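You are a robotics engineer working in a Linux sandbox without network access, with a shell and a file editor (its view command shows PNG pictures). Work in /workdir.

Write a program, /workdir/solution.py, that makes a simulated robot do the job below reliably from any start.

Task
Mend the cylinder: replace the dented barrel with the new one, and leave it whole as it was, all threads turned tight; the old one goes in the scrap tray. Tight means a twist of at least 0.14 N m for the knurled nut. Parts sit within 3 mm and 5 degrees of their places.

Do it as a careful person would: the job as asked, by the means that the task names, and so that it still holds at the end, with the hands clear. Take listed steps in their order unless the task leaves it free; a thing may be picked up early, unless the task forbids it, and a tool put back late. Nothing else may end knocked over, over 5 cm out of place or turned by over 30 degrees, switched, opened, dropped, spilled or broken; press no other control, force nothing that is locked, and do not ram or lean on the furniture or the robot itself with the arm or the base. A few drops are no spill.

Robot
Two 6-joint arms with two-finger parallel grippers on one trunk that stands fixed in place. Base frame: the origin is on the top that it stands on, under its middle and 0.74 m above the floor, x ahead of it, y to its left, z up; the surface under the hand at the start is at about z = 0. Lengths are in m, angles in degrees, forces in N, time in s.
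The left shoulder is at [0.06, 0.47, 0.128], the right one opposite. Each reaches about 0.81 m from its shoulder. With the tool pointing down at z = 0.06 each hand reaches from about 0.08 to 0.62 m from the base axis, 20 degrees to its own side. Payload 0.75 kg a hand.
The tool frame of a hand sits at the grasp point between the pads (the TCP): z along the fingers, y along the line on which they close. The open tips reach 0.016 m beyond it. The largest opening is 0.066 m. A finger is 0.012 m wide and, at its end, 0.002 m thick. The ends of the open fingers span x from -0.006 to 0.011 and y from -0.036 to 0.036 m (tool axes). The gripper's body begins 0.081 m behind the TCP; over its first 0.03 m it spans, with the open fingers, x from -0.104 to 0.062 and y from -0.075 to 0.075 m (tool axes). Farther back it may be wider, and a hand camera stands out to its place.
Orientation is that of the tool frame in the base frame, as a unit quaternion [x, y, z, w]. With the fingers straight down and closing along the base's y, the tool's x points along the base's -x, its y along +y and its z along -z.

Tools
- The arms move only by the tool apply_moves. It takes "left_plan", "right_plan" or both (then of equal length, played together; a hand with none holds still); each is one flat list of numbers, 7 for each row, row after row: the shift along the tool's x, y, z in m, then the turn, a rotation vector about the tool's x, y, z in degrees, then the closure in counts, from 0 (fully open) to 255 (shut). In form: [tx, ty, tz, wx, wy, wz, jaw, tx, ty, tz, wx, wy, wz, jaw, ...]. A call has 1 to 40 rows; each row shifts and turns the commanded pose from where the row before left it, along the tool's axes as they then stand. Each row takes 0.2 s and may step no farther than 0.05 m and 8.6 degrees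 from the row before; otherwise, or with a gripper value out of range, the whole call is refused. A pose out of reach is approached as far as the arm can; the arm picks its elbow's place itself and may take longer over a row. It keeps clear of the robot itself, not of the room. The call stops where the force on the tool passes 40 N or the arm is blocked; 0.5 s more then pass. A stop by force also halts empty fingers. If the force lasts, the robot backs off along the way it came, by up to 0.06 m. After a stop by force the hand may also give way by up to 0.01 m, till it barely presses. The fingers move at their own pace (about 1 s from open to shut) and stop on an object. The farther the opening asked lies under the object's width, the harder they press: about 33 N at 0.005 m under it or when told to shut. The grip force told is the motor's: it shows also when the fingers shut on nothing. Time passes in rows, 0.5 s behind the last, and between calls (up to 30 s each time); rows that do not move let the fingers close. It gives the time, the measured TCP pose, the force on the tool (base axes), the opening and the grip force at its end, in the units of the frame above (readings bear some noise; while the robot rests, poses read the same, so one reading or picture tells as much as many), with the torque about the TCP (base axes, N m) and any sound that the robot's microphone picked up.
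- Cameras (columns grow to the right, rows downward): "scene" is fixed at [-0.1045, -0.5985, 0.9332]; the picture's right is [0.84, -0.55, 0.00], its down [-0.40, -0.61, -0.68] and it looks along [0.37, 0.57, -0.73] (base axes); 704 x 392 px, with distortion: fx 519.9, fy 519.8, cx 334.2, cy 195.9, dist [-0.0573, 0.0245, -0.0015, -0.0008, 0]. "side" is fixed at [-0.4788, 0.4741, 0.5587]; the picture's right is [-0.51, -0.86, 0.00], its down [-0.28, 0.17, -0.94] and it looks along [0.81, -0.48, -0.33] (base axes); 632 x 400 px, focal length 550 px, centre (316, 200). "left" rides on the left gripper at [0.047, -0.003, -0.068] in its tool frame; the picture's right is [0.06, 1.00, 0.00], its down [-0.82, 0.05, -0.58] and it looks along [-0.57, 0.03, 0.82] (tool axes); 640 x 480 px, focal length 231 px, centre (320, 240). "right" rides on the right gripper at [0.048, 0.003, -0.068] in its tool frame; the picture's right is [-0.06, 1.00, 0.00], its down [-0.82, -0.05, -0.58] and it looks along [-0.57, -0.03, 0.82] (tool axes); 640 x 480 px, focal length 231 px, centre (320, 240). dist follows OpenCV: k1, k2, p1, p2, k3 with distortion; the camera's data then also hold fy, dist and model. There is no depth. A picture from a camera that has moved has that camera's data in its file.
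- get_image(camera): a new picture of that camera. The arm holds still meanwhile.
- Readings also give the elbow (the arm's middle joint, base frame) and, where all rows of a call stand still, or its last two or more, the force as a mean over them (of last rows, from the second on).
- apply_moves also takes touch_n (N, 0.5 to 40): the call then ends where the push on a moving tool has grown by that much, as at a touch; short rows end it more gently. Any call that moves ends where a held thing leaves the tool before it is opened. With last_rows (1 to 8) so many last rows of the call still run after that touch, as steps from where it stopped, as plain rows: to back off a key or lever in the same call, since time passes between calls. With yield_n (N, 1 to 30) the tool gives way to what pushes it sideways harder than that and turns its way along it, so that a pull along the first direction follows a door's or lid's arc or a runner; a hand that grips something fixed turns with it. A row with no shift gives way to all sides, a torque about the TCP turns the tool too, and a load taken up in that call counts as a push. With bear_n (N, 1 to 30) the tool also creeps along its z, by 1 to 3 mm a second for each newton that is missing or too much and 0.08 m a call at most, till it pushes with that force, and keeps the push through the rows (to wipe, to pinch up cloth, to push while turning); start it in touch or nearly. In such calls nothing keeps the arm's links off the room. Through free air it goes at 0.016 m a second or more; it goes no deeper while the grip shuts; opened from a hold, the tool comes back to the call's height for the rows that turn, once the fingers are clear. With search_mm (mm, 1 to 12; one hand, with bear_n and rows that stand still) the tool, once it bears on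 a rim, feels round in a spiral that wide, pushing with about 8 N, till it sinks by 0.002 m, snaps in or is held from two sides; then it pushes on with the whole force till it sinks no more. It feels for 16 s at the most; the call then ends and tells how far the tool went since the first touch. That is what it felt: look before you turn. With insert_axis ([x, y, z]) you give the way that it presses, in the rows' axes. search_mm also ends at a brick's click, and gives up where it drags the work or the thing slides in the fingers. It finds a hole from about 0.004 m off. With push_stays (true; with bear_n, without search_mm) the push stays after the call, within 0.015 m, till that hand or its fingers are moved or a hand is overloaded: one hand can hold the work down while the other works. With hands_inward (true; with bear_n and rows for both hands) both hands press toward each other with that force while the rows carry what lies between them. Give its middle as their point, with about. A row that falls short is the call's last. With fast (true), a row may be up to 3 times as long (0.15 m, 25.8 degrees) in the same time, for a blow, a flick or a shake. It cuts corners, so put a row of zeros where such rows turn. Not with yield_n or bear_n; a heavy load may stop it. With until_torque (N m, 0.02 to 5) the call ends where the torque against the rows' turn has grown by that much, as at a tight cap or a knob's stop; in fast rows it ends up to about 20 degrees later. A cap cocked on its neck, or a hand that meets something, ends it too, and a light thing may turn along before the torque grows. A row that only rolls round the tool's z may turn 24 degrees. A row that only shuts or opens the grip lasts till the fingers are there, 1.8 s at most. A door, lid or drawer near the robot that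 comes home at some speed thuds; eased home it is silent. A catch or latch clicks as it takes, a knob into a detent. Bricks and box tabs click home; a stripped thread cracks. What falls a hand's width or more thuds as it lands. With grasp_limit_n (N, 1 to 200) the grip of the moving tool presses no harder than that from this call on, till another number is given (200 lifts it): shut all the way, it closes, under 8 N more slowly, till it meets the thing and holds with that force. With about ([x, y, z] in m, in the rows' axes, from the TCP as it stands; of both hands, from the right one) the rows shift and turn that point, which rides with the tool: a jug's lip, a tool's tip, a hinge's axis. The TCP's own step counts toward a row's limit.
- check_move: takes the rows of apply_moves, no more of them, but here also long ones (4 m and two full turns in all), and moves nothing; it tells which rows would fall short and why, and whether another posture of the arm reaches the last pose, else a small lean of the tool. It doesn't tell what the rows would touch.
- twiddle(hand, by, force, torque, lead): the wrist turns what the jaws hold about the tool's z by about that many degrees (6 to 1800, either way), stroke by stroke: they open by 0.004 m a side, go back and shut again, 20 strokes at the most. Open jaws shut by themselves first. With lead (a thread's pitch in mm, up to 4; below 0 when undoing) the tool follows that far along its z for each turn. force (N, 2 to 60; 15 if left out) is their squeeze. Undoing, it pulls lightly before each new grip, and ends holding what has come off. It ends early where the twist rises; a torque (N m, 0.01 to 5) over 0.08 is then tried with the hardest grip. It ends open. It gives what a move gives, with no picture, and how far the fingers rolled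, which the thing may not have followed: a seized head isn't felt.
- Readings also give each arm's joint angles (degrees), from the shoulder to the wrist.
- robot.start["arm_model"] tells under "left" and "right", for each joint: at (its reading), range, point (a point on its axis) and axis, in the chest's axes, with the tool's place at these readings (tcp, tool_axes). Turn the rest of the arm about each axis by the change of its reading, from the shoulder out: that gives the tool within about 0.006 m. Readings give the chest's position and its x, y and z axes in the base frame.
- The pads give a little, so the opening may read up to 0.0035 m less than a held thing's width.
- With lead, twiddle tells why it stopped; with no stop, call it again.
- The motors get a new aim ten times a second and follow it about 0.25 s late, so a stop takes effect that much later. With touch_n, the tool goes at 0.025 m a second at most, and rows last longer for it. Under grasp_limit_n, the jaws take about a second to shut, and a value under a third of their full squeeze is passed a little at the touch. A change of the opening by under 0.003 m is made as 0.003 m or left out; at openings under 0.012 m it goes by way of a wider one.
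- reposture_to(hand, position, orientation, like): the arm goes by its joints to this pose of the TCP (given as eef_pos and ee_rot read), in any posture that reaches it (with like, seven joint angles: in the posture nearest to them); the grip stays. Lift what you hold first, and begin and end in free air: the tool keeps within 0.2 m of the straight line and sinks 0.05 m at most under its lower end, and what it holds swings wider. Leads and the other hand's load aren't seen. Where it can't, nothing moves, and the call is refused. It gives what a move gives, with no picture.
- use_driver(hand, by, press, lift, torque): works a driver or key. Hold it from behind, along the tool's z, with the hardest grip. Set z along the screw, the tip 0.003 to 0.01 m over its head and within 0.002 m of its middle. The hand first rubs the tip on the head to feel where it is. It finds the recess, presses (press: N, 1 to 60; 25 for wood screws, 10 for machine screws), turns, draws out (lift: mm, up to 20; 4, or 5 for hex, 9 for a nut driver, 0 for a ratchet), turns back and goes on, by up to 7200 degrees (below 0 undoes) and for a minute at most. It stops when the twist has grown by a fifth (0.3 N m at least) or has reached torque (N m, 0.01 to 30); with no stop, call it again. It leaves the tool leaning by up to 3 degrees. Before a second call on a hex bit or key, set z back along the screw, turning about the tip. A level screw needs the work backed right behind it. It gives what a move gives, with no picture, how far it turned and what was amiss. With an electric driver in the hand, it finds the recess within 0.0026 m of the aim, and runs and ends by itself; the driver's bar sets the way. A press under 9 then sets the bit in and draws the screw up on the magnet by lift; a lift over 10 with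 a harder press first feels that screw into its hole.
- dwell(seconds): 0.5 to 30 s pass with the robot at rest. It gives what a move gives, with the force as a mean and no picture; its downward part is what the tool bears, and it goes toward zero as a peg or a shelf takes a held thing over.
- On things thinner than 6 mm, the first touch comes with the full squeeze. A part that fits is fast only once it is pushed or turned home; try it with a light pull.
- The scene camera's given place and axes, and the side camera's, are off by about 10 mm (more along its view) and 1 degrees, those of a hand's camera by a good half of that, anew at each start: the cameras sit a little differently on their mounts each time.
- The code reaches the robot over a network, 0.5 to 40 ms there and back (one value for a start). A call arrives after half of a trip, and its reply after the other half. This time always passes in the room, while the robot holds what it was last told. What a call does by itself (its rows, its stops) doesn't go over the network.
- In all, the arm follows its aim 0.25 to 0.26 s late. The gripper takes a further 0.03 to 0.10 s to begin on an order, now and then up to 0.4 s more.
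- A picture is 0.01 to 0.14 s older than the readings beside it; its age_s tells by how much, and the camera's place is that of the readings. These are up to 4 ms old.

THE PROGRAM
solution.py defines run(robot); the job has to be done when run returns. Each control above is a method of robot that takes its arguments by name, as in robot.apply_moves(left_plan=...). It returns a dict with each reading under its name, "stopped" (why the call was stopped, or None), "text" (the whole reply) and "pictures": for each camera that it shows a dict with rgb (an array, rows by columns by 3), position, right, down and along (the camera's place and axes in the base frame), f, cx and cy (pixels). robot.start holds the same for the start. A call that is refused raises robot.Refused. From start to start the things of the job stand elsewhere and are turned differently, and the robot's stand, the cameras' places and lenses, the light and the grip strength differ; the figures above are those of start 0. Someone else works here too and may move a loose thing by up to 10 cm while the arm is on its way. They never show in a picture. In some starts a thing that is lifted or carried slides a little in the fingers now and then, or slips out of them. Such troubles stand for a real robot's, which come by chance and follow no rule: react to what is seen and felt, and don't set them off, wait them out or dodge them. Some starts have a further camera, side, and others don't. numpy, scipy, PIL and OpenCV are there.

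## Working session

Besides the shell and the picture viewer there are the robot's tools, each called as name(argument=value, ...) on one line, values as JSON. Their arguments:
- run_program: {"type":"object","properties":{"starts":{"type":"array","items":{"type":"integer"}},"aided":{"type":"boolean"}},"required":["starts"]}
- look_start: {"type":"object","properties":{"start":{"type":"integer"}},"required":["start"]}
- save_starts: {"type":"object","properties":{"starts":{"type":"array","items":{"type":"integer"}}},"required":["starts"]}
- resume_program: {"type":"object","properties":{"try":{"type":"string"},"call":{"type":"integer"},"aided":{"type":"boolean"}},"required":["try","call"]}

Start 0 reads:
t: 0.0
left_eef_pos: [0.2811, 0.2166, 0.3313]
left_ee_rot: [0.0, 1.0, 0.003, -0.002]
left_force: [-0.5, 0.2, -0.1]
left_moment: [0.02, 0.03, 0.01]
left_finger_gap: 0.0659
left_gripper_force: 0.1
left_joint angles: [48.9, -0.7, 0.0, 70.7, 0.0, 110.5, 48.9]
left_elbow: [0.0971, 0.428, 0.429]
right_eef_pos: [0.3003, -0.4703, 0.3264]
right_ee_rot: [-0.001, 1.0, -0.001, -0.004]
right_force: [-0.6, 0.1, 0.4]
right_moment: [-0.01, -0.05, 0.01]
right_finger_gap: 0.0659
right_gripper_force: 0.2
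right_joint angles: [0.1, -19.2, 0.0, 90.8, -0.1, 108.9, -0.2]
right_elbow: [0.0169, -0.47, 0.4309]
chest position: [0.0, 0.0001, 0.128]
chest axes: [[1.0, 0.0, 0.0], [0.0, 1.0, 0.0], [0.0, 0.0, 1.0]]
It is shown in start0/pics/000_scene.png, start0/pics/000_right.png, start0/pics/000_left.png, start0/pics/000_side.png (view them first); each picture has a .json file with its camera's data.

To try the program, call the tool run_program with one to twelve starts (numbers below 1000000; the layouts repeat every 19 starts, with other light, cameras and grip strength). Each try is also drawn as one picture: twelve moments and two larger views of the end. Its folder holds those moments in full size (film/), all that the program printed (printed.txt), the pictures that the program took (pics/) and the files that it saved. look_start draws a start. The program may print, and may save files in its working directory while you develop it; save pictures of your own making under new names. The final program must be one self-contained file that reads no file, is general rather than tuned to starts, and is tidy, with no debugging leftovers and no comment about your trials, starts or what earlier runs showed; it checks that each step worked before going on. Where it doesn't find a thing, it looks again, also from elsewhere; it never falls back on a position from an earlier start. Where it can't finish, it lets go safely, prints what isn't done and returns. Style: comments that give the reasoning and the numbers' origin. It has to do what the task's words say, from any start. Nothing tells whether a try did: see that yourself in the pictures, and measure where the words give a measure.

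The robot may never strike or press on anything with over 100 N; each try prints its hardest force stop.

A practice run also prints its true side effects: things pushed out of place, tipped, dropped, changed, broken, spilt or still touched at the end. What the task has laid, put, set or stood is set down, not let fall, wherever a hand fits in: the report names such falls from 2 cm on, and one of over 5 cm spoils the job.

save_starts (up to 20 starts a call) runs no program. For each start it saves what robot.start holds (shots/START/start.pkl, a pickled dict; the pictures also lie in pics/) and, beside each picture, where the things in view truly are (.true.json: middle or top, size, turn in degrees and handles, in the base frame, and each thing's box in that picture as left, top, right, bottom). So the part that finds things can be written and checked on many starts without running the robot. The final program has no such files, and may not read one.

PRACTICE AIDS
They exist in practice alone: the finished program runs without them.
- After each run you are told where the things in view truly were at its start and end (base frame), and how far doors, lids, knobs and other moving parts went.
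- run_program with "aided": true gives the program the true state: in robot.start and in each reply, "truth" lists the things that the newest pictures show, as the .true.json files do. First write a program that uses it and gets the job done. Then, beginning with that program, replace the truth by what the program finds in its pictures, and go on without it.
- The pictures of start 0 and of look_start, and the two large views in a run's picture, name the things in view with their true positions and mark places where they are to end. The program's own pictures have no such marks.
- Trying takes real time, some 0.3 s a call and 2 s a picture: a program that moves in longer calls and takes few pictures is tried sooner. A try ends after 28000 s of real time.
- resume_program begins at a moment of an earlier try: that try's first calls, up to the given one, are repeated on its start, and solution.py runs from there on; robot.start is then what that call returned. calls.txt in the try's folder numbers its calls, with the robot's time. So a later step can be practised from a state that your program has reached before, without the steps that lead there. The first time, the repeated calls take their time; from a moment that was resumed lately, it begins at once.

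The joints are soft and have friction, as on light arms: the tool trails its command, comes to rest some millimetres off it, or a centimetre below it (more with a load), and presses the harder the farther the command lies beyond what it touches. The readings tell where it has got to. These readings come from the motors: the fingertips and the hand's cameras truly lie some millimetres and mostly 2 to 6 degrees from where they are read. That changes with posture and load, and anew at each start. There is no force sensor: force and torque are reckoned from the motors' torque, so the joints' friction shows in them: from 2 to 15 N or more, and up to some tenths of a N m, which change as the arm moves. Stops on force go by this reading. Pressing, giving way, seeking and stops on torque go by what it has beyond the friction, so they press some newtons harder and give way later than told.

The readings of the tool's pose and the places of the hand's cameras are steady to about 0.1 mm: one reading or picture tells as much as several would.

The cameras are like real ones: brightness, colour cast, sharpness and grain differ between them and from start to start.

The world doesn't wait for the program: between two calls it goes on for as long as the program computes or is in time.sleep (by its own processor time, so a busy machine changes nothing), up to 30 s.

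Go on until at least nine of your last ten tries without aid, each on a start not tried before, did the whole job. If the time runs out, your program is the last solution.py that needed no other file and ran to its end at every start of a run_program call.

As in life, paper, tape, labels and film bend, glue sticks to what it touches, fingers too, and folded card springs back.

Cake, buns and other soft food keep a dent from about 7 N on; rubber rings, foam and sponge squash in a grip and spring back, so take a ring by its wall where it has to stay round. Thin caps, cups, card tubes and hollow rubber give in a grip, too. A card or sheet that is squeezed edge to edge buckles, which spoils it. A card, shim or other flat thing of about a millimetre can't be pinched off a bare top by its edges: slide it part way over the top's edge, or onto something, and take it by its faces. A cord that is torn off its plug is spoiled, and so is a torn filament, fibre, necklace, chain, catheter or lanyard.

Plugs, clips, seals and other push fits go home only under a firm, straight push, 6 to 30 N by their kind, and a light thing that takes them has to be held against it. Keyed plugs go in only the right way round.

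```bash
cd /workdir; ls -laR . | head -50; for f in start0/pics/*.json; do echo $f; cat $f; echo; done; nproc; free -g; python3 -V; pip list 2>/dev/null
```

```text
.:
total 16
drwxr-xr-x  4 agent agent 4096 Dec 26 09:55 .
drwxr-xr-x 22 root  root  4096 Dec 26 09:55 ..
drwxr-xr-x  2 agent agent 4096 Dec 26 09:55 pics
drwxr-xr-x  3 agent agent 4096 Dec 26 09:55 start0

./pics:
total 8
drwxr-xr-x 2 agent agent 4096 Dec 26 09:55 .
drwxr-xr-x 4 agent agent 4096 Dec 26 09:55 ..

./start0:
total 12
drwxr-xr-x 3 agent agent 4096 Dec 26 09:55 .
drwxr-xr-x 4 agent agent 4096 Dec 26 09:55 ..
drwxr-xr-x 2 agent agent 4096 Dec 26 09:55 pics

./start0/pics:
total 1652
drwxr-xr-x 2 agent agent   4096 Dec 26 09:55 .
drwxr-xr-x 3 agent agent   4096 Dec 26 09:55 ..
-rw-r--r-- 1 agent agent    196 Jan  1  1970 000_left.json
-rw-r--r-- 1 agent agent 455101 Jan  1  1970 000_left.png
-rw-r--r-- 1 agent agent    199 Jan  1  1970 000_right.json
-rw-r--r-- 1 agent agent 387440 Jan  1  1970 000_right.png
-rw-r--r-- 1 agent agent    278 Jan  1  1970 000_scene.json
-rw-r--r-- 1 agent agent 453351 Jan  1  1970 000_scene.png
-rw-r--r-- 1 agent agent    199 Jan  1  1970 000_side.json
-rw-r--r-- 1 agent agent 363689 Jan  1  1970 000_side.png
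start0/pics/000_left.json
{"position": [0.2339, 0.213, 0.4008], "right": [-0.0586, 0.9983, 0.0087], "down": [0.8203, 0.0432, 0.5704], "along": [0.569, 0.0406, -0.8214], "f": 231.0, "cx": 320.0, "cy": 240.0, "age_s": 0.043}
start0/pics/000_right.json
{"position": [0.2521, -0.467, 0.3938], "right": [0.0589, 0.9982, -0.0015], "down": [0.8209, -0.0476, 0.5691], "along": [0.568, -0.0348, -0.8224], "f": 231.0, "cx": 320.0, "cy": 240.0, "age_s": 0.039}
start0/pics/000_scene.json
{"position": [-0.1045, -0.5985, 0.9332], "right": [0.8352, -0.5499, 0.0], "down": [-0.4031, -0.6122, -0.6802], "along": [0.374, 0.5682, -0.733], "f": 519.9, "cx": 334.2, "cy": 195.9, "fy": 519.8, "dist": [-0.0573, 0.0245, -0.0015, -0.0008, 0], "model": "radial", "age_s": 0.058}
start0/pics/000_side.json
{"position": [-0.4788, 0.4741, 0.5587], "right": [-0.5065, -0.8622, 0.0], "down": [-0.2836, 0.1666, -0.9443], "along": [0.8142, -0.4783, -0.329], "f": 549.5, "cx": 316.0, "cy": 200.0, "age_s": 0.051}
2
               total        used        free      shared  buff/cache   available
Mem:               3           0           3           0           0           3
Swap:              0           0           0
Python 3.13.15
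```

View /workdir/start0/pics/000_scene.png

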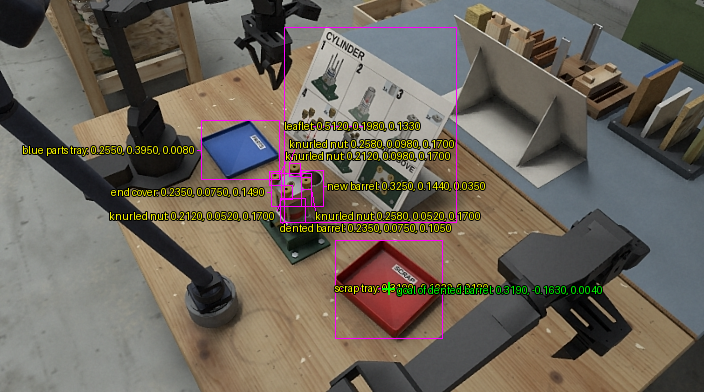

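View /workdir/start0/pics/000_right.png

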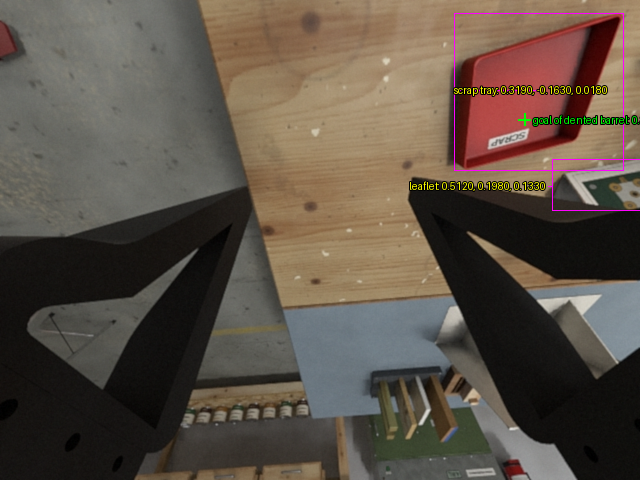

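View /workdir/start0/pics/000_left.png

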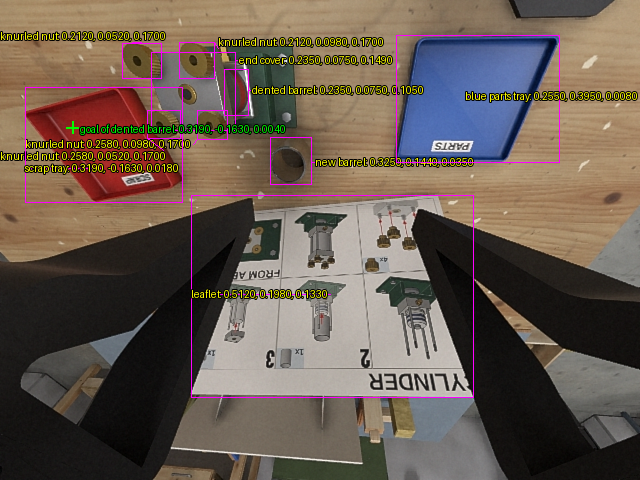

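View /workdir/start0/pics/000_side.png

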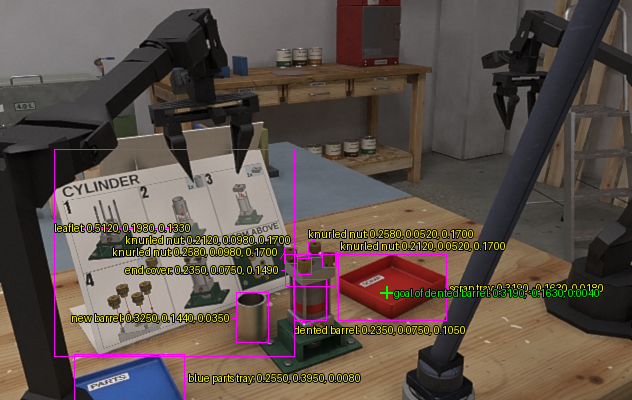

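save_starts(starts=[0,1,2,3,4,5,6,7,8,9,10,11,12,13,14,15,16,17,18])

```text
shots/0: start.pkl, pics/000_scene.true.json, pics/000_right.true.json, pics/000_left.true.json, pics/000_side.true.json
shots/1: start.pkl, pics/000_scene.true.json, pics/000_right.true.json, pics/000_left.true.json, pics/000_side.true.json
shots/2: start.pkl, pics/000_scene.true.json, pics/000_right.true.json, pics/000_left.true.json, pics/000_side.true.json
shots/3: start.pkl, pics/000_scene.true.json, pics/000_right.true.json, pics/000_left.true.json, pics/000_side.true.json
shots/4: start.pkl, pics/000_scene.true.json, pics/000_right.true.json, pics/000_left.true.json, pics/000_side.true.json
shots/5: start.pkl, pics/000_scene.true.json, pics/000_right.true.json, pics/000_left.true.json, pics/000_side.true.json
shots/6: start.pkl, pics/000_scene.true.json, pics/000_right.true.json, pics/000_left.true.json, pics/000_side.true.json
shots/7: start.pkl, pics/000_scene.true.json, pics/000_right.true.json, pics/000_left.true.json, pics/000_side.true.json
shots/8: start.pkl, pics/000_scene.true.json, pics/000_right.true.json, pics/000_left.true.json, pics/000_side.true.json
shots/9: start.pkl, pics/000_scene.true.json, pics/000_right.true.json, pics/000_left.true.json, pics/000_side.true.json
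shots/10: start.pkl, pics/000_scene.true.json, pics/000_right.true.json, pics/000_left.true.json, pics/000_side.true.json
shots/11: start.pkl, pics/000_scene.true.json, pics/000_right.true.json, pics/000_left.true.json, pics/000_side.true.json
shots/12: start.pkl, pics/000_scene.true.json, pics/000_right.true.json, pics/000_left.true.json, pics/000_side.true.json
shots/13: start.pkl, pics/000_scene.true.json, pics/000_right.true.json, pics/000_left.true.json, pics/000_side.true.json
shots/14: start.pkl, pics/000_scene.true.json, pics/000_right.true.json, pics/000_left.true.json, pics/000_side.true.json
shots/15: start.pkl, pics/000_scene.true.json, pics/000_right.true.json, pics/000_left.true.json, pics/000_side.true.json
shots/16: start.pkl, pics/000_scene.true.json, pics/000_right.true.json, pics/000_left.true.json, pics/000_side.true.json
shots/17: start.pkl, pics/000_scene.true.json, pics/000_right.true.json, pics/000_left.true.json, pics/000_side.true.json
shots/18: start.pkl, pics/000_scene.true.json, pics/000_right.true.json, pics/000_left.true.json, pics/000_side.true.json
```

```bash
cd /workdir; ls -R shots | head -40; cat shots/0/pics/*.true.json; python3 -c "
import numpy, scipy, cv2, PIL; print(numpy.__version__, scipy.__version__, cv2.__version__, PIL.__version__)"; python3 -c "import matplotlib"
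```

```text
shots:
0
1
10
11
12
13
14
15
16
17
18
2
3
4
5
6
7
8
9

shots/0:
pics
start.pkl

shots/0/pics:
000_left.json
000_left.png
000_left.true.json
000_right.json
000_right.png
000_right.true.json
000_scene.json
000_scene.png
000_scene.true.json
000_side.json
000_side.png
000_side.true.json

shots/1:
{"time_s": 0.0, "things": [{"name": "new barrel", "centre": [0.325, 0.144, 0.035], "size": [0.053, 0.053, 0.07], "yaw": -49.0, "tilt": 0, "foot_top_z": [0.0, 0.07], "box": [270, 137, 311, 184]}, {"name": "end cover", "centre": [0.235, 0.075, 0.149], "size": [0.06, 0.06, 0.027], "yaw": -90.0, "tilt": 0, "foot_top_z": [0.135, 0.162], "box": [151, 52, 235, 130]}, {"name": "knurled nut", "centre": [0.212, 0.098, 0.17], "size": [0.022, 0.022, 0.02], "yaw": -90.0, "tilt": 0, "foot_top_z": [0.16, 0.18], "box": [179, 42, 214, 78]}, {"name": "knurled nut", "centre": [0.258, 0.098, 0.17], "size": [0.022, 0.022, 0.02], "yaw": -90.0, "tilt": 0, "foot_top_z": [0.16, 0.18], "box": [197, 110, 227, 139]}, {"name": "knurled nut", "centre": [0.212, 0.052, 0.17], "size": [0.022, 0.022, 0.02], "yaw": -90.0, "tilt": 0, "foot_top_z": [0.16, 0.18], "box": [122, 43, 161, 78]}, {"name": "knurled nut", "centre": [0.258, 0.052, 0.17], "size": [0.022, 0.022, 0.02], "yaw": -90.0, "tilt": 0, "foot_top_z": [0.16, 0.18], "box": [147, 110, 180, 138]}, {"name": "dented barrel", "centre": [0.235, 0.075, 0.105], "size": [0.053, 0.053, 0.07], "yaw": -90.0, "tilt": 0, "foot_top_z": [0.07, 0.14], "box": [224, 69, 248, 115]}, {"name": "scrap tray", "top": [0.319, -0.163, 0.004], "size": [0.16, 0.14], "yaw": -79.0}, {"name": "leaflet", "centre": [0.512, 0.198, 0.133], "size": [0.42, 0.193, 0.265], "yaw": -83.0, "tilt": 0, "foot_top_z": [0.0, 0.265], "box": [191, 195, 473, 397]}, {"name": "blue parts tray", "centre":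 [0.255, 0.395, 0.008], "size": [0.17, 0.15, 0.016], "yaw": -90.0, "tilt": 0, "foot_top_z": [0.0, 0.016], "box": [396, 35, 559, 162]}, {"name": "scrap tray", "centre": [0.319, -0.163, 0.018], "size": [0.17, 0.15, 0.035], "yaw": -79.0, "tilt": 0, "foot_top_z": [0.0, 0.035], "box": [25, 87, 182, 202]}]}{"time_s": 0.0, "things": [{"name": "new barrel", "centre": [0.325, 0.144, 0.035], "size": [0.053, 0.053, 0.07], "yaw": -49.0, "tilt": 0, "foot_top_z": [0.0, 0.07]}, {"name": "end cover", "centre": [0.235, 0.075, 0.149], "size": [0.06, 0.06, 0.027], "yaw": -90.0, "tilt": 0, "foot_top_z": [0.135, 0.162]}, {"name": "knurled nut", "centre": [0.212, 0.098, 0.17], "size": [0.022, 0.022, 0.02], "yaw": -90.0, "tilt": 0, "foot_top_z": [0.16, 0.18]}, {"name": "knurled nut", "centre": [0.258, 0.098, 0.17], "size": [0.022, 0.022, 0.02], "yaw": -90.0, "tilt": 0, "foot_top_z": [0.16, 0.18]}, {"name": "knurled nut", "centre": [0.212, 0.052, 0.17], "size": [0.022, 0.022, 0.02], "yaw": -90.0, "tilt": 0, "foot_top_z": [0.16, 0.18]}, {"name": "knurled nut", "centre": [0.258, 0.052, 0.17], "size": [0.022, 0.022, 0.02], "yaw": -90.0, "tilt": 0, "foot_top_z": [0.16, 0.18]}, {"name": "dented barrel", "centre": [0.235, 0.075, 0.105], "size": [0.053, 0.053, 0.07], "yaw": -90.0, "tilt": 0, "foot_top_z": [0.07, 0.14]}, {"name": "scrap tray", "top": [0.319, -0.163, 0.004], "size": [0.16, 0.14], "yaw": -79.0}, {"name": "leaflet", "centre": [0.512, 0.198, 0.133], "size": [0.42, 0.193, 0.265], "yaw": -83.0, "tilt": 0, "foot_top_z": [0.0, 0.265], "box": [552, 159, 640, 210]}, {"name": "blue parts tray", "centre": [0.255, 0.395, 0.008], "size": [0.17, 0.15, 0.016], "yaw": -90.0, "tilt": 0, "foot_top_z": [0.0, 0.016]}, {"name": "scrap tray", "centre": [0.319, -0.163, 0.018], "size": [0.17, 0.15, 0.035], "yaw":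 -79.0, "tilt": 0, "foot_top_z": [0.0, 0.035], "box": [454, 13, 623, 170]}]}{"time_s": 0.0, "things": [{"name": "new barrel", "centre": [0.325, 0.144, 0.035], "size": [0.053, 0.053, 0.07], "yaw": -49.0, "tilt": 0, "foot_top_z": [0.0, 0.07], "box": [301, 170, 323, 206]}, {"name": "end cover", "centre": [0.235, 0.075, 0.149], "size": [0.06, 0.06, 0.027], "yaw": -90.0, "tilt": 0, "foot_top_z": [0.135, 0.162], "box": [271, 173, 311, 206]}, {"name": "knurled nut", "centre": [0.212, 0.098, 0.17], "size": [0.022, 0.022, 0.02], "yaw": -90.0, "tilt": 0, "foot_top_z": [0.16, 0.18], "box": [269, 171, 281, 185]}, {"name": "knurled nut", "centre": [0.258, 0.098, 0.17], "size": [0.022, 0.022, 0.02], "yaw": -90.0, "tilt": 0, "foot_top_z": [0.16, 0.18], "box": [289, 163, 300, 176]}, {"name": "knurled nut", "centre": [0.212, 0.052, 0.17], "size": [0.022, 0.022, 0.02], "yaw": -90.0, "tilt": 0, "foot_top_z": [0.16, 0.18], "box": [281, 185, 292, 199]}, {"name": "knurled nut", "centre": [0.258, 0.052, 0.17], "size": [0.022, 0.022, 0.02], "yaw": -90.0, "tilt": 0, "foot_top_z": [0.16, 0.18], "box": [301, 177, 311, 189]}, {"name": "dented barrel", "centre": [0.235, 0.075, 0.105], "size": [0.053, 0.053, 0.07], "yaw": -90.0, "tilt": 0, "foot_top_z": [0.07, 0.14], "box": [280, 198, 305, 222]}, {"name": "scrap tray", "top": [0.319, -0.163, 0.004], "size": [0.16, 0.14], "yaw": -79.0}, {"name": "leaflet", "centre": [0.512, 0.198, 0.133], "size": [0.42, 0.193, 0.265], "yaw": -83.0, "tilt": 0, "foot_top_z": [0.0, 0.265], "box": [284, 27, 456, 222]}, {"name": "blue parts tray", "centre": [0.255, 0.395, 0.008], "size": [0.17, 0.15, 0.016], "yaw": -90.0, "tilt": 0, "foot_top_z": [0.0, 0.016], "box": [201, 120, 279, 179]}, {"name": "scrap tray", "centre": [0.319, -0.163, 0.018], "size": [0.17, 0.15, 0.035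], "yaw": -79.0, "tilt": 0, "foot_top_z": [0.0, 0.035], "box": [335, 240, 442, 338]}]}{"time_s": 0.0, "things": [{"name": "new barrel", "centre": [0.325, 0.144, 0.035], "size": [0.053, 0.053, 0.07], "yaw": -49.0, "tilt": 0, "foot_top_z": [0.0, 0.07], "box": [236, 292, 268, 342]}, {"name": "end cover", "centre": [0.235, 0.075, 0.149], "size": [0.06, 0.06, 0.027], "yaw": -90.0, "tilt": 0, "foot_top_z": [0.135, 0.162], "box": [285, 254, 335, 286]}, {"name": "knurled nut", "centre": [0.212, 0.098, 0.17], "size": [0.022, 0.022, 0.02], "yaw": -90.0, "tilt": 0, "foot_top_z": [0.16, 0.18], "box": [297, 258, 311, 274]}, {"name": "knurled nut", "centre": [0.258, 0.098, 0.17], "size": [0.022, 0.022, 0.02], "yaw": -90.0, "tilt": 0, "foot_top_z": [0.16, 0.18], "box": [284, 247, 297, 263]}, {"name": "knurled nut", "centre": [0.212, 0.052, 0.17], "size": [0.022, 0.022, 0.02], "yaw": -90.0, "tilt": 0, "foot_top_z": [0.16, 0.18], "box": [322, 251, 336, 267]}, {"name": "knurled nut", "centre": [0.258, 0.052, 0.17], "size": [0.022, 0.022, 0.02], "yaw": -90.0, "tilt": 0, "foot_top_z": [0.16, 0.18], "box": [308, 241, 321, 257]}, {"name": "dented barrel", "centre": [0.235, 0.075, 0.105], "size": [0.053, 0.053, 0.07], "yaw": -90.0, "tilt": 0, "foot_top_z": [0.07, 0.14], "box": [294, 279, 326, 320]}, {"name": "scrap tray", "top": [0.319, -0.163, 0.004], "size": [0.16, 0.14], "yaw": -79.0}, {"name": "leaflet", "centre": [0.512, 0.198, 0.133], "size": [0.42, 0.193, 0.265], "yaw": -83.0, "tilt": 0, "foot_top_z": [0.0, 0.265], "box": [54, 149, 294, 356]}, {"name": "blue parts tray", "centre": [0.255, 0.395, 0.008], "size": [0.17, 0.15, 0.016], "yaw": -90.0, "tilt": 0, "foot_top_z": [0.0, 0.016], "box": [74, 354, 184, 400]}, {"name": "scrap tray", "centre": [0.319, -0.163, 0.018], "size": [0.17, 0.15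, 0.035], "yaw": -79.0, "tilt": 0, "foot_top_z": [0.0, 0.035], "box": [338, 254, 446, 320]}]}2.3.5 1.16.1 4.12.0 12.3.0Traceback (most recent call last):
  File "<string>", line 1, in <module>
    import matplotlib
ModuleNotFoundError: No module named 'matplotlib'
```

```bash
cd /workdir; cat > summ.py <<'E'
import json,glob,pickle,numpy as np
for s in range(19):
    d=pickle.load(open(f'shots/{s}/start.pkl','rb'))
    t=json.load(open(f'shots/{s}/pics/000_scene.true.json'))['things']
    print(s, list(d['pictures']), 'L',d['left_eef_pos'],'R',d['right_eef_pos'], 'chest', d.get('chest position'))
    for x in t:
        if 'centre' in x: print('    ',x['name'],x['centre'],x['size'],x['yaw'],x['foot_top_z'])
d=pickle.load(open('shots/0/start.pkl','rb'))
for k,v in d.items():
    if k!='pictures': print(k,v)
E
python3 summ.py
```

```text
0 ['scene', 'right', 'left', 'side'] L [0.2811, 0.2166, 0.3313] R [0.3003, -0.4703, 0.3264] chest [0.0, 0.0001, 0.128]
     new barrel [0.325, 0.144, 0.035] [0.053, 0.053, 0.07] -49.0 [0.0, 0.07]
     end cover [0.235, 0.075, 0.149] [0.06, 0.06, 0.027] -90.0 [0.135, 0.162]
     knurled nut [0.212, 0.098, 0.17] [0.022, 0.022, 0.02] -90.0 [0.16, 0.18]
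     knurled nut [0.258, 0.098, 0.17] [0.022, 0.022, 0.02] -90.0 [0.16, 0.18]
     knurled nut [0.212, 0.052, 0.17] [0.022, 0.022, 0.02] -90.0 [0.16, 0.18]
     knurled nut [0.258, 0.052, 0.17] [0.022, 0.022, 0.02] -90.0 [0.16, 0.18]
     dented barrel [0.235, 0.075, 0.105] [0.053, 0.053, 0.07] -90.0 [0.07, 0.14]
     leaflet [0.512, 0.198, 0.133] [0.42, 0.193, 0.265] -83.0 [0.0, 0.265]
     blue parts tray [0.255, 0.395, 0.008] [0.17, 0.15, 0.016] -90.0 [0.0, 0.016]
     scrap tray [0.319, -0.163, 0.018] [0.17, 0.15, 0.035] -79.0 [0.0, 0.035]
1 ['scene', 'right', 'left', 'side'] L [0.2839, 0.2116, 0.331] R [0.3005, -0.4697, 0.3268] chest [-0.0001, -0.0002, 0.128]
     new barrel [0.35, 0.018, 0.035] [0.053, 0.053, 0.07] 38.0 [0.0, 0.07]
     end cover [0.235, 0.125, 0.149] [0.06, 0.06, 0.027] -90.0 [0.135, 0.162]
     knurled nut [0.212, 0.148, 0.17] [0.022, 0.022, 0.02] -90.0 [0.16, 0.18]
     knurled nut [0.258, 0.148, 0.17] [0.022, 0.022, 0.02] -90.0 [0.16, 0.18]
     knurled nut [0.212, 0.102, 0.17] [0.022, 0.022, 0.02] -90.0 [0.16, 0.18]
     knurled nut [0.258, 0.102, 0.17] [0.022, 0.022, 0.02] -90.0 [0.16, 0.18]
     dented barrel [0.235, 0.125, 0.105] [0.053, 0.053, 0.07] -90.0 [0.07, 0.14]
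     leaflet [0.578, 0.113, 0.133] [0.42, 0.193, 0.265] -74.0 [0.0, 0.265]
     blue parts tray [0.255, 0.445, 0.008] [0.17, 0.15, 0.016] -90.0 [0.0, 0.016]
2 ['scene', 'right', 'left', 'side'] L [0.2739, 0.0958, 0.3303] R [0.2739, -0.0967, 0.33] chest [0.0001, -0.0001, 0.1279]
     new barrel [0.234, 0.165, 0.035] [0.053, 0.053, 0.07] 92.0 [0.0, 0.07]
     end cover [0.235, 0.025, 0.149] [0.06, 0.06, 0.027] -90.0 [0.135, 0.162]
     knurled nut [0.212, 0.048, 0.17] [0.022, 0.022, 0.02] -90.0 [0.16, 0.18]
     knurled nut [0.258, 0.048, 0.17] [0.022, 0.022, 0.02] -90.0 [0.16, 0.18]
     knurled nut [0.212, 0.002, 0.17] [0.022, 0.022, 0.02] -90.0 [0.16, 0.18]
     knurled nut [0.258, 0.002, 0.17] [0.022, 0.022, 0.02] -90.0 [0.16, 0.18]
     dented barrel [0.235, 0.025, 0.105] [0.053, 0.053, 0.07] -90.0 [0.07, 0.14]
     scrap tray [0.236, -0.212, 0.018] [0.17, 0.15, 0.035] -100.0 [0.0, 0.035]
     leaflet [0.577, 0.093, 0.133] [0.42, 0.193, 0.265] -74.0 [0.0, 0.265]
     blue parts tray [0.255, 0.345, 0.008] [0.17, 0.15, 0.016] -90.0 [0.0, 0.016]
3 ['scene', 'right', 'left', 'side'] L [0.2761, 0.2221, 0.3521] R [0.3003, -0.4703, 0.3262] chest [0.0002, 0.0001, 0.128]
     new barrel [0.149, 0.111, 0.035] [0.053, 0.053, 0.07] -29.0 [0.0, 0.07]
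     end cover [0.235, 0.125, 0.149] [0.06, 0.06, 0.027] -90.0 [0.135, 0.162]
     knurled nut [0.212, 0.148, 0.17] [0.022, 0.022, 0.02] -90.0 [0.16, 0.18]
     knurled nut [0.258, 0.148, 0.17] [0.022, 0.022, 0.02] -90.0 [0.16, 0.18]
     knurled nut [0.212, 0.102, 0.17] [0.022, 0.022, 0.02] -90.0 [0.16, 0.18]
     knurled nut [0.258, 0.102, 0.17] [0.022, 0.022, 0.02] -90.0 [0.16, 0.18]
     dented barrel [0.235, 0.125, 0.105] [0.053, 0.053, 0.07] -90.0 [0.07, 0.14]
     leaflet [0.524, 0.049, 0.133] [0.42, 0.193, 0.265] -82.0 [0.0, 0.265]
     blue parts tray [0.255, 0.445, 0.008] [0.17, 0.15, 0.016] -90.0 [0.0, 0.016]
     scrap tray [0.237, -0.172, 0.018] [0.17, 0.15, 0.035] -123.0 [0.0, 0.035]
4 ['scene', 'right', 'left', 'side'] L [0.2782, 0.0835, 0.3298] R [0.2571, -0.1351, 0.3307] chest [0.0001, 0.0001, 0.1279]
     new barrel [0.29, 0.124, 0.035] [0.053, 0.053, 0.07] -133.0 [0.0, 0.07]
     end cover [0.185, -0.025, 0.149] [0.06, 0.06, 0.027] -90.0 [0.135, 0.162]
     knurled nut [0.162, -0.002, 0.17] [0.022, 0.022, 0.02] -90.0 [0.16, 0.18]
     knurled nut [0.208, -0.002, 0.17] [0.022, 0.022, 0.02] -90.0 [0.16, 0.18]
     knurled nut [0.162, -0.048, 0.17] [0.022, 0.022, 0.02] -90.0 [0.16, 0.18]
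     knurled nut [0.208, -0.048, 0.17] [0.022, 0.022, 0.02] -90.0 [0.16, 0.18]
     dented barrel [0.185, -0.025, 0.105] [0.053, 0.053, 0.07] -90.0 [0.07, 0.14]
     leaflet [0.484, -0.139, 0.133] [0.42, 0.193, 0.265] -88.0 [0.0, 0.265]
     scrap tray [0.089, -0.203, 0.018] [0.17, 0.15, 0.035] -96.0 [0.0, 0.035]
     blue parts tray [0.205, 0.295, 0.008] [0.17, 0.15, 0.016] -90.0 [0.0, 0.016]
5 ['scene', 'right', 'left', 'side'] L [0.2713, 0.229, 0.3319] R [0.3004, -0.4701, 0.3264] chest [-0.0001, 0.0001, 0.128]
     new barrel [0.374, 0.068, 0.035] [0.053, 0.053, 0.07] 3.0 [0.0, 0.07]
     end cover [0.235, 0.125, 0.149] [0.06, 0.06, 0.027] -90.0 [0.135, 0.162]
     knurled nut [0.212, 0.148, 0.17] [0.022, 0.022, 0.02] -90.0 [0.16, 0.18]
     knurled nut [0.258, 0.148, 0.17] [0.022, 0.022, 0.02] -90.0 [0.16, 0.18]
     knurled nut [0.212, 0.102, 0.17] [0.022, 0.022, 0.02] -90.0 [0.16, 0.18]
     knurled nut [0.258, 0.102, 0.17] [0.022, 0.022, 0.02] -90.0 [0.16, 0.18]
     dented barrel [0.235, 0.125, 0.105] [0.053, 0.053, 0.07] -90.0 [0.07, 0.14]
     blue parts tray [0.255, 0.445, 0.008] [0.17, 0.15, 0.016] -90.0 [0.0, 0.016]
     leaflet [0.587, 0.13, 0.133] [0.42, 0.193, 0.265] -91.0 [0.0, 0.265]
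6 ['scene', 'right', 'left', 'side'] L [0.2985, 0.2942, 0.3313] R [0.3006, -0.4696, 0.3259] chest [-0.0001, 0.0003, 0.128]
     new barrel [0.045, 0.178, 0.035] [0.053, 0.053, 0.07] -60.0 [0.0, 0.07]
     end cover [0.235, 0.125, 0.149] [0.06, 0.06, 0.027] -90.0 [0.135, 0.162]
     knurled nut [0.212, 0.148, 0.17] [0.022, 0.022, 0.02] -90.0 [0.16, 0.18]
     knurled nut [0.258, 0.148, 0.17] [0.022, 0.022, 0.02] -90.0 [0.16, 0.18]
     knurled nut [0.212, 0.102, 0.17] [0.022, 0.022, 0.02] -90.0 [0.16, 0.18]
     knurled nut [0.258, 0.102, 0.17] [0.022, 0.022, 0.02] -90.0 [0.16, 0.18]
     dented barrel [0.235, 0.125, 0.105] [0.053, 0.053, 0.07] -90.0 [0.07, 0.14]
     leaflet [0.503, 0.181, 0.133] [0.42, 0.193, 0.265] -107.0 [0.0, 0.265]
     blue parts tray [0.255, 0.445, 0.008] [0.17, 0.15, 0.016] -90.0 [0.0, 0.016]
7 ['scene', 'right', 'left', 'side'] L [0.2658, 0.1165, 0.3303] R [0.3089, -0.1741, 0.3306] chest [0.0001, -0.0, 0.1279]
     new barrel [0.133, 0.096, 0.035] [0.053, 0.053, 0.07] 112.0 [0.0, 0.07]
     end cover [0.235, 0.025, 0.149] [0.06, 0.06, 0.027] -90.0 [0.135, 0.162]
     knurled nut [0.212, 0.048, 0.17] [0.022, 0.022, 0.02] -90.0 [0.16, 0.18]
     knurled nut [0.258, 0.048, 0.17] [0.022, 0.022, 0.02] -90.0 [0.16, 0.18]
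     knurled nut [0.212, 0.002, 0.17] [0.022, 0.022, 0.02] -90.0 [0.16, 0.18]
     knurled nut [0.258, 0.002, 0.17] [0.022, 0.022, 0.02] -90.0 [0.16, 0.18]
     dented barrel [0.235, 0.025, 0.105] [0.053, 0.053, 0.07] -90.0 [0.07, 0.14]
     scrap tray [0.25, -0.25, 0.018] [0.17, 0.15, 0.035] -77.0 [0.0, 0.035]
     blue parts tray [0.255, 0.345, 0.008] [0.17, 0.15, 0.016] -90.0 [0.0, 0.016]
     leaflet [0.595, 0.106, 0.133] [0.42, 0.193, 0.265] -99.0 [0.0, 0.265]
8 ['scene', 'right', 'left', 'side'] L [0.3005, 0.4701, 0.3279] R [0.2581, -0.1331, 0.331] chest [0.0001, 0.0001, 0.1281]
     new barrel [0.176, 0.126, 0.035] [0.053, 0.053, 0.07] 127.0 [0.0, 0.07]
     end cover [0.185, -0.025, 0.149] [0.06, 0.06, 0.027] -90.0 [0.135, 0.162]
     knurled nut [0.162, -0.002, 0.17] [0.022, 0.022, 0.02] -90.0 [0.16, 0.18]
     knurled nut [0.208, -0.002, 0.17] [0.022, 0.022, 0.02] -90.0 [0.16, 0.18]
     knurled nut [0.162, -0.048, 0.17] [0.022, 0.022, 0.02] -90.0 [0.16, 0.18]
     knurled nut [0.208, -0.048, 0.17] [0.022, 0.022, 0.02] -90.0 [0.16, 0.18]
     dented barrel [0.185, -0.025, 0.105] [0.053, 0.053, 0.07] -90.0 [0.07, 0.14]
     leaflet [0.479, -0.15, 0.133] [0.42, 0.193, 0.265] -88.0 [0.0, 0.265]
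     scrap tray [0.23, -0.218, 0.018] [0.17, 0.15, 0.035] -111.0 [0.0, 0.035]
     blue parts tray [0.205, 0.295, 0.008] [0.17, 0.15, 0.016] -90.0 [0.0, 0.016]
9 ['scene', 'right', 'left', 'side'] L [0.2814, 0.2159, 0.331] R [0.3003, -0.4701, 0.326] chest [-0.0001, 0.0, 0.128]
     new barrel [0.322, 0.047, 0.035] [0.053, 0.053, 0.07] -112.0 [0.0, 0.07]
     end cover [0.235, 0.125, 0.149] [0.06, 0.06, 0.027] -90.0 [0.135, 0.162]
     knurled nut [0.212, 0.148, 0.17] [0.022, 0.022, 0.02] -90.0 [0.16, 0.18]
     knurled nut [0.258, 0.148, 0.17] [0.022, 0.022, 0.02] -90.0 [0.16, 0.18]
     knurled nut [0.212, 0.102, 0.17] [0.022, 0.022, 0.02] -90.0 [0.16, 0.18]
     knurled nut [0.258, 0.102, 0.17] [0.022, 0.022, 0.02] -90.0 [0.16, 0.18]
     dented barrel [0.235, 0.125, 0.105] [0.053, 0.053, 0.07] -90.0 [0.07, 0.14]
     leaflet [0.504, 0.21, 0.133] [0.42, 0.193, 0.265] -88.0 [0.0, 0.265]
     blue parts tray [0.255, 0.445, 0.008] [0.17, 0.15, 0.016] -90.0 [0.0, 0.016]
10 ['scene', 'right', 'left', 'side'] L [0.2667, 0.1149, 0.3308] R [0.2654, -0.1179, 0.3305] chest [-0.0, -0.0001, 0.1281]
     new barrel [0.327, 0.123, 0.035] [0.053, 0.053, 0.07] -169.0 [0.0, 0.07]
     end cover [0.235, 0.025, 0.149] [0.06, 0.06, 0.027] -90.0 [0.135, 0.162]
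     knurled nut [0.212, 0.048, 0.17] [0.022, 0.022, 0.02] -90.0 [0.16, 0.18]
     knurled nut [0.258, 0.048, 0.17] [0.022, 0.022, 0.02] -90.0 [0.16, 0.18]
     knurled nut [0.212, 0.002, 0.17] [0.022, 0.022, 0.02] -90.0 [0.16, 0.18]
     knurled nut [0.258, 0.002, 0.17] [0.022, 0.022, 0.02] -90.0 [0.16, 0.18]
     dented barrel [0.235, 0.025, 0.105] [0.053, 0.053, 0.07] -90.0 [0.07, 0.14]
     scrap tray [0.154, -0.158, 0.018] [0.17, 0.15, 0.035] -109.0 [0.0, 0.035]
     blue parts tray [0.255, 0.345, 0.008] [0.17, 0.15, 0.016] -90.0 [0.0, 0.016]
     leaflet [0.589, 0.136, 0.133] [0.42, 0.193, 0.265] -91.0 [0.0, 0.265]
11 ['scene', 'right', 'left', 'side'] L [0.2594, 0.1307, 0.3307] R [0.2739, -0.0959, 0.33] chest [0.0, 0.0001, 0.1281]
     new barrel [0.33, 0.116, 0.035] [0.053, 0.053, 0.07] -7.0 [0.0, 0.07]
     end cover [0.235, 0.025, 0.149] [0.06, 0.06, 0.027] -90.0 [0.135, 0.162]
     knurled nut [0.212, 0.048, 0.17] [0.022, 0.022, 0.02] -90.0 [0.16, 0.18]
     knurled nut [0.258, 0.048, 0.17] [0.022, 0.022, 0.02] -90.0 [0.16, 0.18]
     knurled nut [0.212, 0.002, 0.17] [0.022, 0.022, 0.02] -90.0 [0.16, 0.18]
     knurled nut [0.258, 0.002, 0.17] [0.022, 0.022, 0.02] -90.0 [0.16, 0.18]
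     dented barrel [0.235, 0.025, 0.105] [0.053, 0.053, 0.07] -90.0 [0.07, 0.14]
     scrap tray [0.275, -0.236, 0.018] [0.17, 0.15, 0.035] -59.0 [0.0, 0.035]
     leaflet [0.556, 0.068, 0.133] [0.42, 0.193, 0.265] -89.0 [0.0, 0.265]
     blue parts tray [0.255, 0.345, 0.008] [0.17, 0.15, 0.016] -90.0 [0.0, 0.016]
12 ['scene', 'right', 'left', 'side'] L [0.294, 0.2984, 0.3318] R [0.3008, -0.4702, 0.3264] chest [-0.0, 0.0002, 0.1279]
     new barrel [0.333, 0.11, 0.035] [0.053, 0.053, 0.07] -66.0 [0.0, 0.07]
     end cover [0.235, 0.125, 0.149] [0.06, 0.06, 0.027] -90.0 [0.135, 0.162]
     knurled nut [0.212, 0.148, 0.17] [0.022, 0.022, 0.02] -90.0 [0.16, 0.18]
     knurled nut [0.258, 0.148, 0.17] [0.022, 0.022, 0.02] -90.0 [0.16, 0.18]
     knurled nut [0.212, 0.102, 0.17] [0.022, 0.022, 0.02] -90.0 [0.16, 0.18]
     knurled nut [0.258, 0.102, 0.17] [0.022, 0.022, 0.02] -90.0 [0.16, 0.18]
     dented barrel [0.235, 0.125, 0.105] [0.053, 0.053, 0.07] -90.0 [0.07, 0.14]
     blue parts tray [0.255, 0.445, 0.008] [0.17, 0.15, 0.016] -90.0 [0.0, 0.016]
     scrap tray [0.225, -0.17, 0.018] [0.17, 0.15, 0.035] -97.0 [0.0, 0.035]
     leaflet [0.552, 0.024, 0.133] [0.42, 0.193, 0.265] -80.0 [0.0, 0.265]
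13 ['scene', 'right', 'left', 'side'] L [0.3086, 0.2831, 0.3317] R [0.3004, -0.4702, 0.3261] chest [0.0, -0.0001, 0.128]
     new barrel [0.089, 0.168, 0.035] [0.053, 0.053, 0.07] 77.0 [0.0, 0.07]
     end cover [0.235, 0.075, 0.149] [0.06, 0.06, 0.027] -90.0 [0.135, 0.162]
     knurled nut [0.212, 0.098, 0.17] [0.022, 0.022, 0.02] -90.0 [0.16, 0.18]
     knurled nut [0.258, 0.098, 0.17] [0.022, 0.022, 0.02] -90.0 [0.16, 0.18]
     knurled nut [0.212, 0.052, 0.17] [0.022, 0.022, 0.02] -90.0 [0.16, 0.18]
     knurled nut [0.258, 0.052, 0.17] [0.022, 0.022, 0.02] -90.0 [0.16, 0.18]
     dented barrel [0.235, 0.075, 0.105] [0.053, 0.053, 0.07] -90.0 [0.07, 0.14]
     leaflet [0.516, 0.134, 0.133] [0.42, 0.193, 0.265] -89.0 [0.0, 0.265]
     blue parts tray [0.255, 0.395, 0.008] [0.17, 0.15, 0.016] -90.0 [0.0, 0.016]
14 ['scene', 'right', 'left', 'side'] L [0.2608, 0.3273, 0.3595] R [0.3002, -0.4701, 0.3263] chest [-0.0001, 0.0, 0.1278]
     new barrel [0.097, 0.154, 0.035] [0.053, 0.053, 0.07] -128.0 [0.0, 0.07]
     end cover [0.235, 0.125, 0.149] [0.06, 0.06, 0.027] -90.0 [0.135, 0.162]
     knurled nut [0.212, 0.148, 0.17] [0.022, 0.022, 0.02] -90.0 [0.16, 0.18]
     knurled nut [0.258, 0.148, 0.17] [0.022, 0.022, 0.02] -90.0 [0.16, 0.18]
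     knurled nut [0.212, 0.102, 0.17] [0.022, 0.022, 0.02] -90.0 [0.16, 0.18]
     knurled nut [0.258, 0.102, 0.17] [0.022, 0.022, 0.02] -90.0 [0.16, 0.18]
     dented barrel [0.235, 0.125, 0.105] [0.053, 0.053, 0.07] -90.0 [0.07, 0.14]
     blue parts tray [0.255, 0.445, 0.008] [0.17, 0.15, 0.016] -90.0 [0.0, 0.016]
     leaflet [0.505, 0.07, 0.133] [0.42, 0.193, 0.265] -88.0 [0.0, 0.265]
15 ['scene', 'right', 'left', 'side'] L [0.2952, 0.2972, 0.3315] R [0.3007, -0.47, 0.3263] chest [-0.0001, -0.0001, 0.128]
     new barrel [0.299, -0.003, 0.035] [0.053, 0.053, 0.07] -100.0 [0.0, 0.07]
     end cover [0.165, 0.075, 0.149] [0.06, 0.06, 0.027] 90.0 [0.135, 0.162]
     knurled nut [0.188, 0.052, 0.17] [0.022, 0.022, 0.02] 90.0 [0.16, 0.18]
     knurled nut [0.142, 0.052, 0.17] [0.022, 0.022, 0.02] 90.0 [0.16, 0.18]
     knurled nut [0.188, 0.098, 0.17] [0.022, 0.022, 0.02] 90.0 [0.16, 0.18]
     knurled nut [0.142, 0.098, 0.17] [0.022, 0.022, 0.02] 90.0 [0.16, 0.18]
     dented barrel [0.165, 0.075, 0.105] [0.053, 0.053, 0.07] 90.0 [0.07, 0.14]
     scrap tray [0.265, 0.226, 0.018] [0.17, 0.15, 0.035] 126.0 [0.0, 0.035]
     blue parts tray [0.145, -0.245, 0.008] [0.17, 0.15, 0.016] 90.0 [0.0, 0.016]
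16 ['scene', 'right', 'left', 'side'] L [0.2667, 0.3226, 0.332] R [0.3003, -0.4703, 0.3264] chest [-0.0, -0.0002, 0.1279]
     new barrel [0.277, 0.306, 0.035] [0.053, 0.053, 0.07] -84.0 [0.0, 0.07]
     end cover [0.235, 0.125, 0.149] [0.06, 0.06, 0.027] -90.0 [0.135, 0.162]
     knurled nut [0.212, 0.148, 0.17] [0.022, 0.022, 0.02] -90.0 [0.16, 0.18]
     knurled nut [0.258, 0.148, 0.17] [0.022, 0.022, 0.02] -90.0 [0.16, 0.18]
     knurled nut [0.212, 0.102, 0.17] [0.022, 0.022, 0.02] -90.0 [0.16, 0.18]
     knurled nut [0.258, 0.102, 0.17] [0.022, 0.022, 0.02] -90.0 [0.16, 0.18]
     dented barrel [0.235, 0.125, 0.105] [0.053, 0.053, 0.07] -90.0 [0.07, 0.14]
     blue parts tray [0.255, 0.445, 0.008] [0.17, 0.15, 0.016] -90.0 [0.0, 0.016]
17 ['scene', 'right', 'left', 'side'] L [0.3003, 0.4698, 0.3272] R [0.303, -0.184, 0.3307] chest [-0.0001, 0.0001, 0.128]
     new barrel [0.222, 0.113, 0.035] [0.053, 0.053, 0.07] 136.0 [0.0, 0.07]
     end cover [0.185, -0.025, 0.149] [0.06, 0.06, 0.027] -90.0 [0.135, 0.162]
     knurled nut [0.162, -0.002, 0.17] [0.022, 0.022, 0.02] -90.0 [0.16, 0.18]
     knurled nut [0.208, -0.002, 0.17] [0.022, 0.022, 0.02] -90.0 [0.16, 0.18]
     knurled nut [0.162, -0.048, 0.17] [0.022, 0.022, 0.02] -90.0 [0.16, 0.18]
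     knurled nut [0.208, -0.048, 0.17] [0.022, 0.022, 0.02] -90.0 [0.16, 0.18]
     dented barrel [0.185, -0.025, 0.105] [0.053, 0.053, 0.07] -90.0 [0.07, 0.14]
     scrap tray [0.185, -0.199, 0.018] [0.17, 0.15, 0.035] -102.0 [0.0, 0.035]
     leaflet [0.464, 0.043, 0.133] [0.42, 0.193, 0.265] -108.0 [0.0, 0.265]
     blue parts tray [0.205, 0.295, 0.008] [0.17, 0.15, 0.016] -90.0 [0.0, 0.016]
18 ['scene', 'right', 'left', 'side'] L [0.3131, 0.2788, 0.3316] R [0.3003, -0.4697, 0.3262] chest [-0.0, -0.0002, 0.1278]
     new barrel [0.154, 0.081, 0.035] [0.053, 0.053, 0.07] 99.0 [0.0, 0.07]
     end cover [0.235, 0.125, 0.149] [0.06, 0.06, 0.027] -90.0 [0.135, 0.162]
     knurled nut [0.212, 0.148, 0.17] [0.022, 0.022, 0.02] -90.0 [0.16, 0.18]
     knurled nut [0.258, 0.148, 0.17] [0.022, 0.022, 0.02] -90.0 [0.16, 0.18]
     knurled nut [0.212, 0.102, 0.17] [0.022, 0.022, 0.02] -90.0 [0.16, 0.18]
     knurled nut [0.258, 0.102, 0.17] [0.022, 0.022, 0.02] -90.0 [0.16, 0.18]
     dented barrel [0.235, 0.125, 0.105] [0.053, 0.053, 0.07] -90.0 [0.07, 0.14]
     leaflet [0.485, 0.219, 0.133] [0.42, 0.193, 0.265] -78.0 [0.0, 0.265]
     blue parts tray [0.255, 0.445, 0.008] [0.17, 0.15, 0.016] -90.0 [0.0, 0.016]
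stopped None
text t: 0.0
left_eef_pos: [0.2811, 0.2166, 0.3313]
left_ee_rot: [0.0, 1.0, 0.003, -0.002]
left_force: [-0.5, 0.2, -0.1]
left_moment: [0.02, 0.03, 0.01]
left_finger_gap: 0.0659
left_gripper_force: 0.1
left_joint angles: [48.9, -0.7, 0.0, 70.7, 0.0, 110.5, 48.9]
left_elbow: [0.0971, 0.428, 0.429]
right_eef_pos: [0.3003, -0.4703, 0.3264]
right_ee_rot: [-0.001, 1.0, -0.001, -0.004]
right_force: [-0.6, 0.1, 0.4]
right_moment: [-0.01, -0.05, 0.01]
right_finger_gap: 0.0659
right_gripper_force: 0.2
right_joint angles: [0.1, -19.2, 0.0, 90.8, -0.1, 108.9, -0.2]
right_elbow: [0.0169, -0.47, 0.4309]
chest position: [0.0, 0.0001, 0.128]
chest axes: [[1.0, 0.0, 0.0], [0.0, 1.0, 0.0], [0.0, 0.0, 1.0]]
t 0.0
left_eef_pos [0.2811, 0.2166, 0.3313]
left_ee_rot [0.0, 1.0, 0.003, -0.002]
left_force [-0.5, 0.2, -0.1]
left_moment [0.02, 0.03, 0.01]
left_finger_gap 0.0659
left_gripper_force 0.1
left_joint angles [48.9, -0.7, 0.0, 70.7, 0.0, 110.5, 48.9]
left_elbow [0.0971, 0.428, 0.429]
right_eef_pos [0.3003, -0.4703, 0.3264]
right_ee_rot [-0.001, 1.0, -0.001, -0.004]
right_force [-0.6, 0.1, 0.4]
right_moment [-0.01, -0.05, 0.01]
right_finger_gap 0.0659
right_gripper_force 0.2
right_joint angles [0.1, -19.2, 0.0, 90.8, -0.1, 108.9, -0.2]
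right_elbow [0.0169, -0.47, 0.4309]
chest position [0.0, 0.0001, 0.128]
chest axes [[1.0, 0.0, 0.0], [0.0, 1.0, 0.0], [0.0, 0.0, 1.0]]
arm_model {'left': {'at': [48.91, -0.68, 0.0, 70.74, -0.01, 110.48, 48.87], 'range': [[-175.0, 175.0], [-104.0, 70.0], [0.0, 0.0], [2.0, 178.0], [-175.0, 175.0], [-105.0, 126.0], [-175.0, 175.0]], 'point': [[0.06, 0.47, -0.048], [0.06, 0.47, 0.0], [0.06, 0.47, 0.0], [0.0968, 0.4278, 0.3007], [0.2204, 0.2861, 0.369], [0.2821, 0.2153, 0.4031], [0.2815, 0.216, 0.2983]], 'axis': [[0.0, 0.0, -1.0], [0.7536, 0.6573, 0.0], [0.0, 0.0, 0.0], [0.7536, 0.6573, 0.0], [-0.6179, 0.7084, -0.3411], [0.7536, 0.6574, 0.0002], [0.006, -0.0072, 1.0]], 'slides': [False, False, False, False, False, False, False], 'tcp': [0.281, 0.2167, 0.2033], 'tool_axes': [[-1.0, -0.0002, 0.0052], [-0.0002, 1.0, 0.0072], [-0.0052, 0.0072, -1.0]]}, 'right': {'at': [0.07, -19.25, 0.0, 90.76, -0.14, 108.91, -0.15], 'range': [[-175.0, 175.0], [-104.0, 70.0], [0.0, 0.0], [2.0, 178.0], [-175.0, 175.0], [-105.0, 126.0], [-175.0, 175.0]], 'point': [[0.06, -0.47, -0.048], [0.06, -0.47, 0.0], [0.06, -0.47, 0.0], [0.0173, -0.4701, 0.3029], [0.207, -0.4698, 0.3663], [0.3018, -0.4697, 0.398], [0.3011, -0.47, 0.2933]], 'axis': [[0.0, 0.0, 1.0], [-0.0012, 1.0, 0.0], [0.0, 0.0, 0.0], [-0.0012, 1.0, 0.0], [0.9484, 0.0011, 0.3171], [-0.0004, 1.0, -0.0023], [-0.0074, -0.0023, -1.0]], 'slides': [False, False, False, False, False, False, False], 'tcp': [0.3004, -0.4702, 0.1983], 'tool_axes': [[-1.0, -0.0023, 0.0066], [-0.0023, 1.0, -0.0023], [-0.0066, -0.0023, -1.0]]}}
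```

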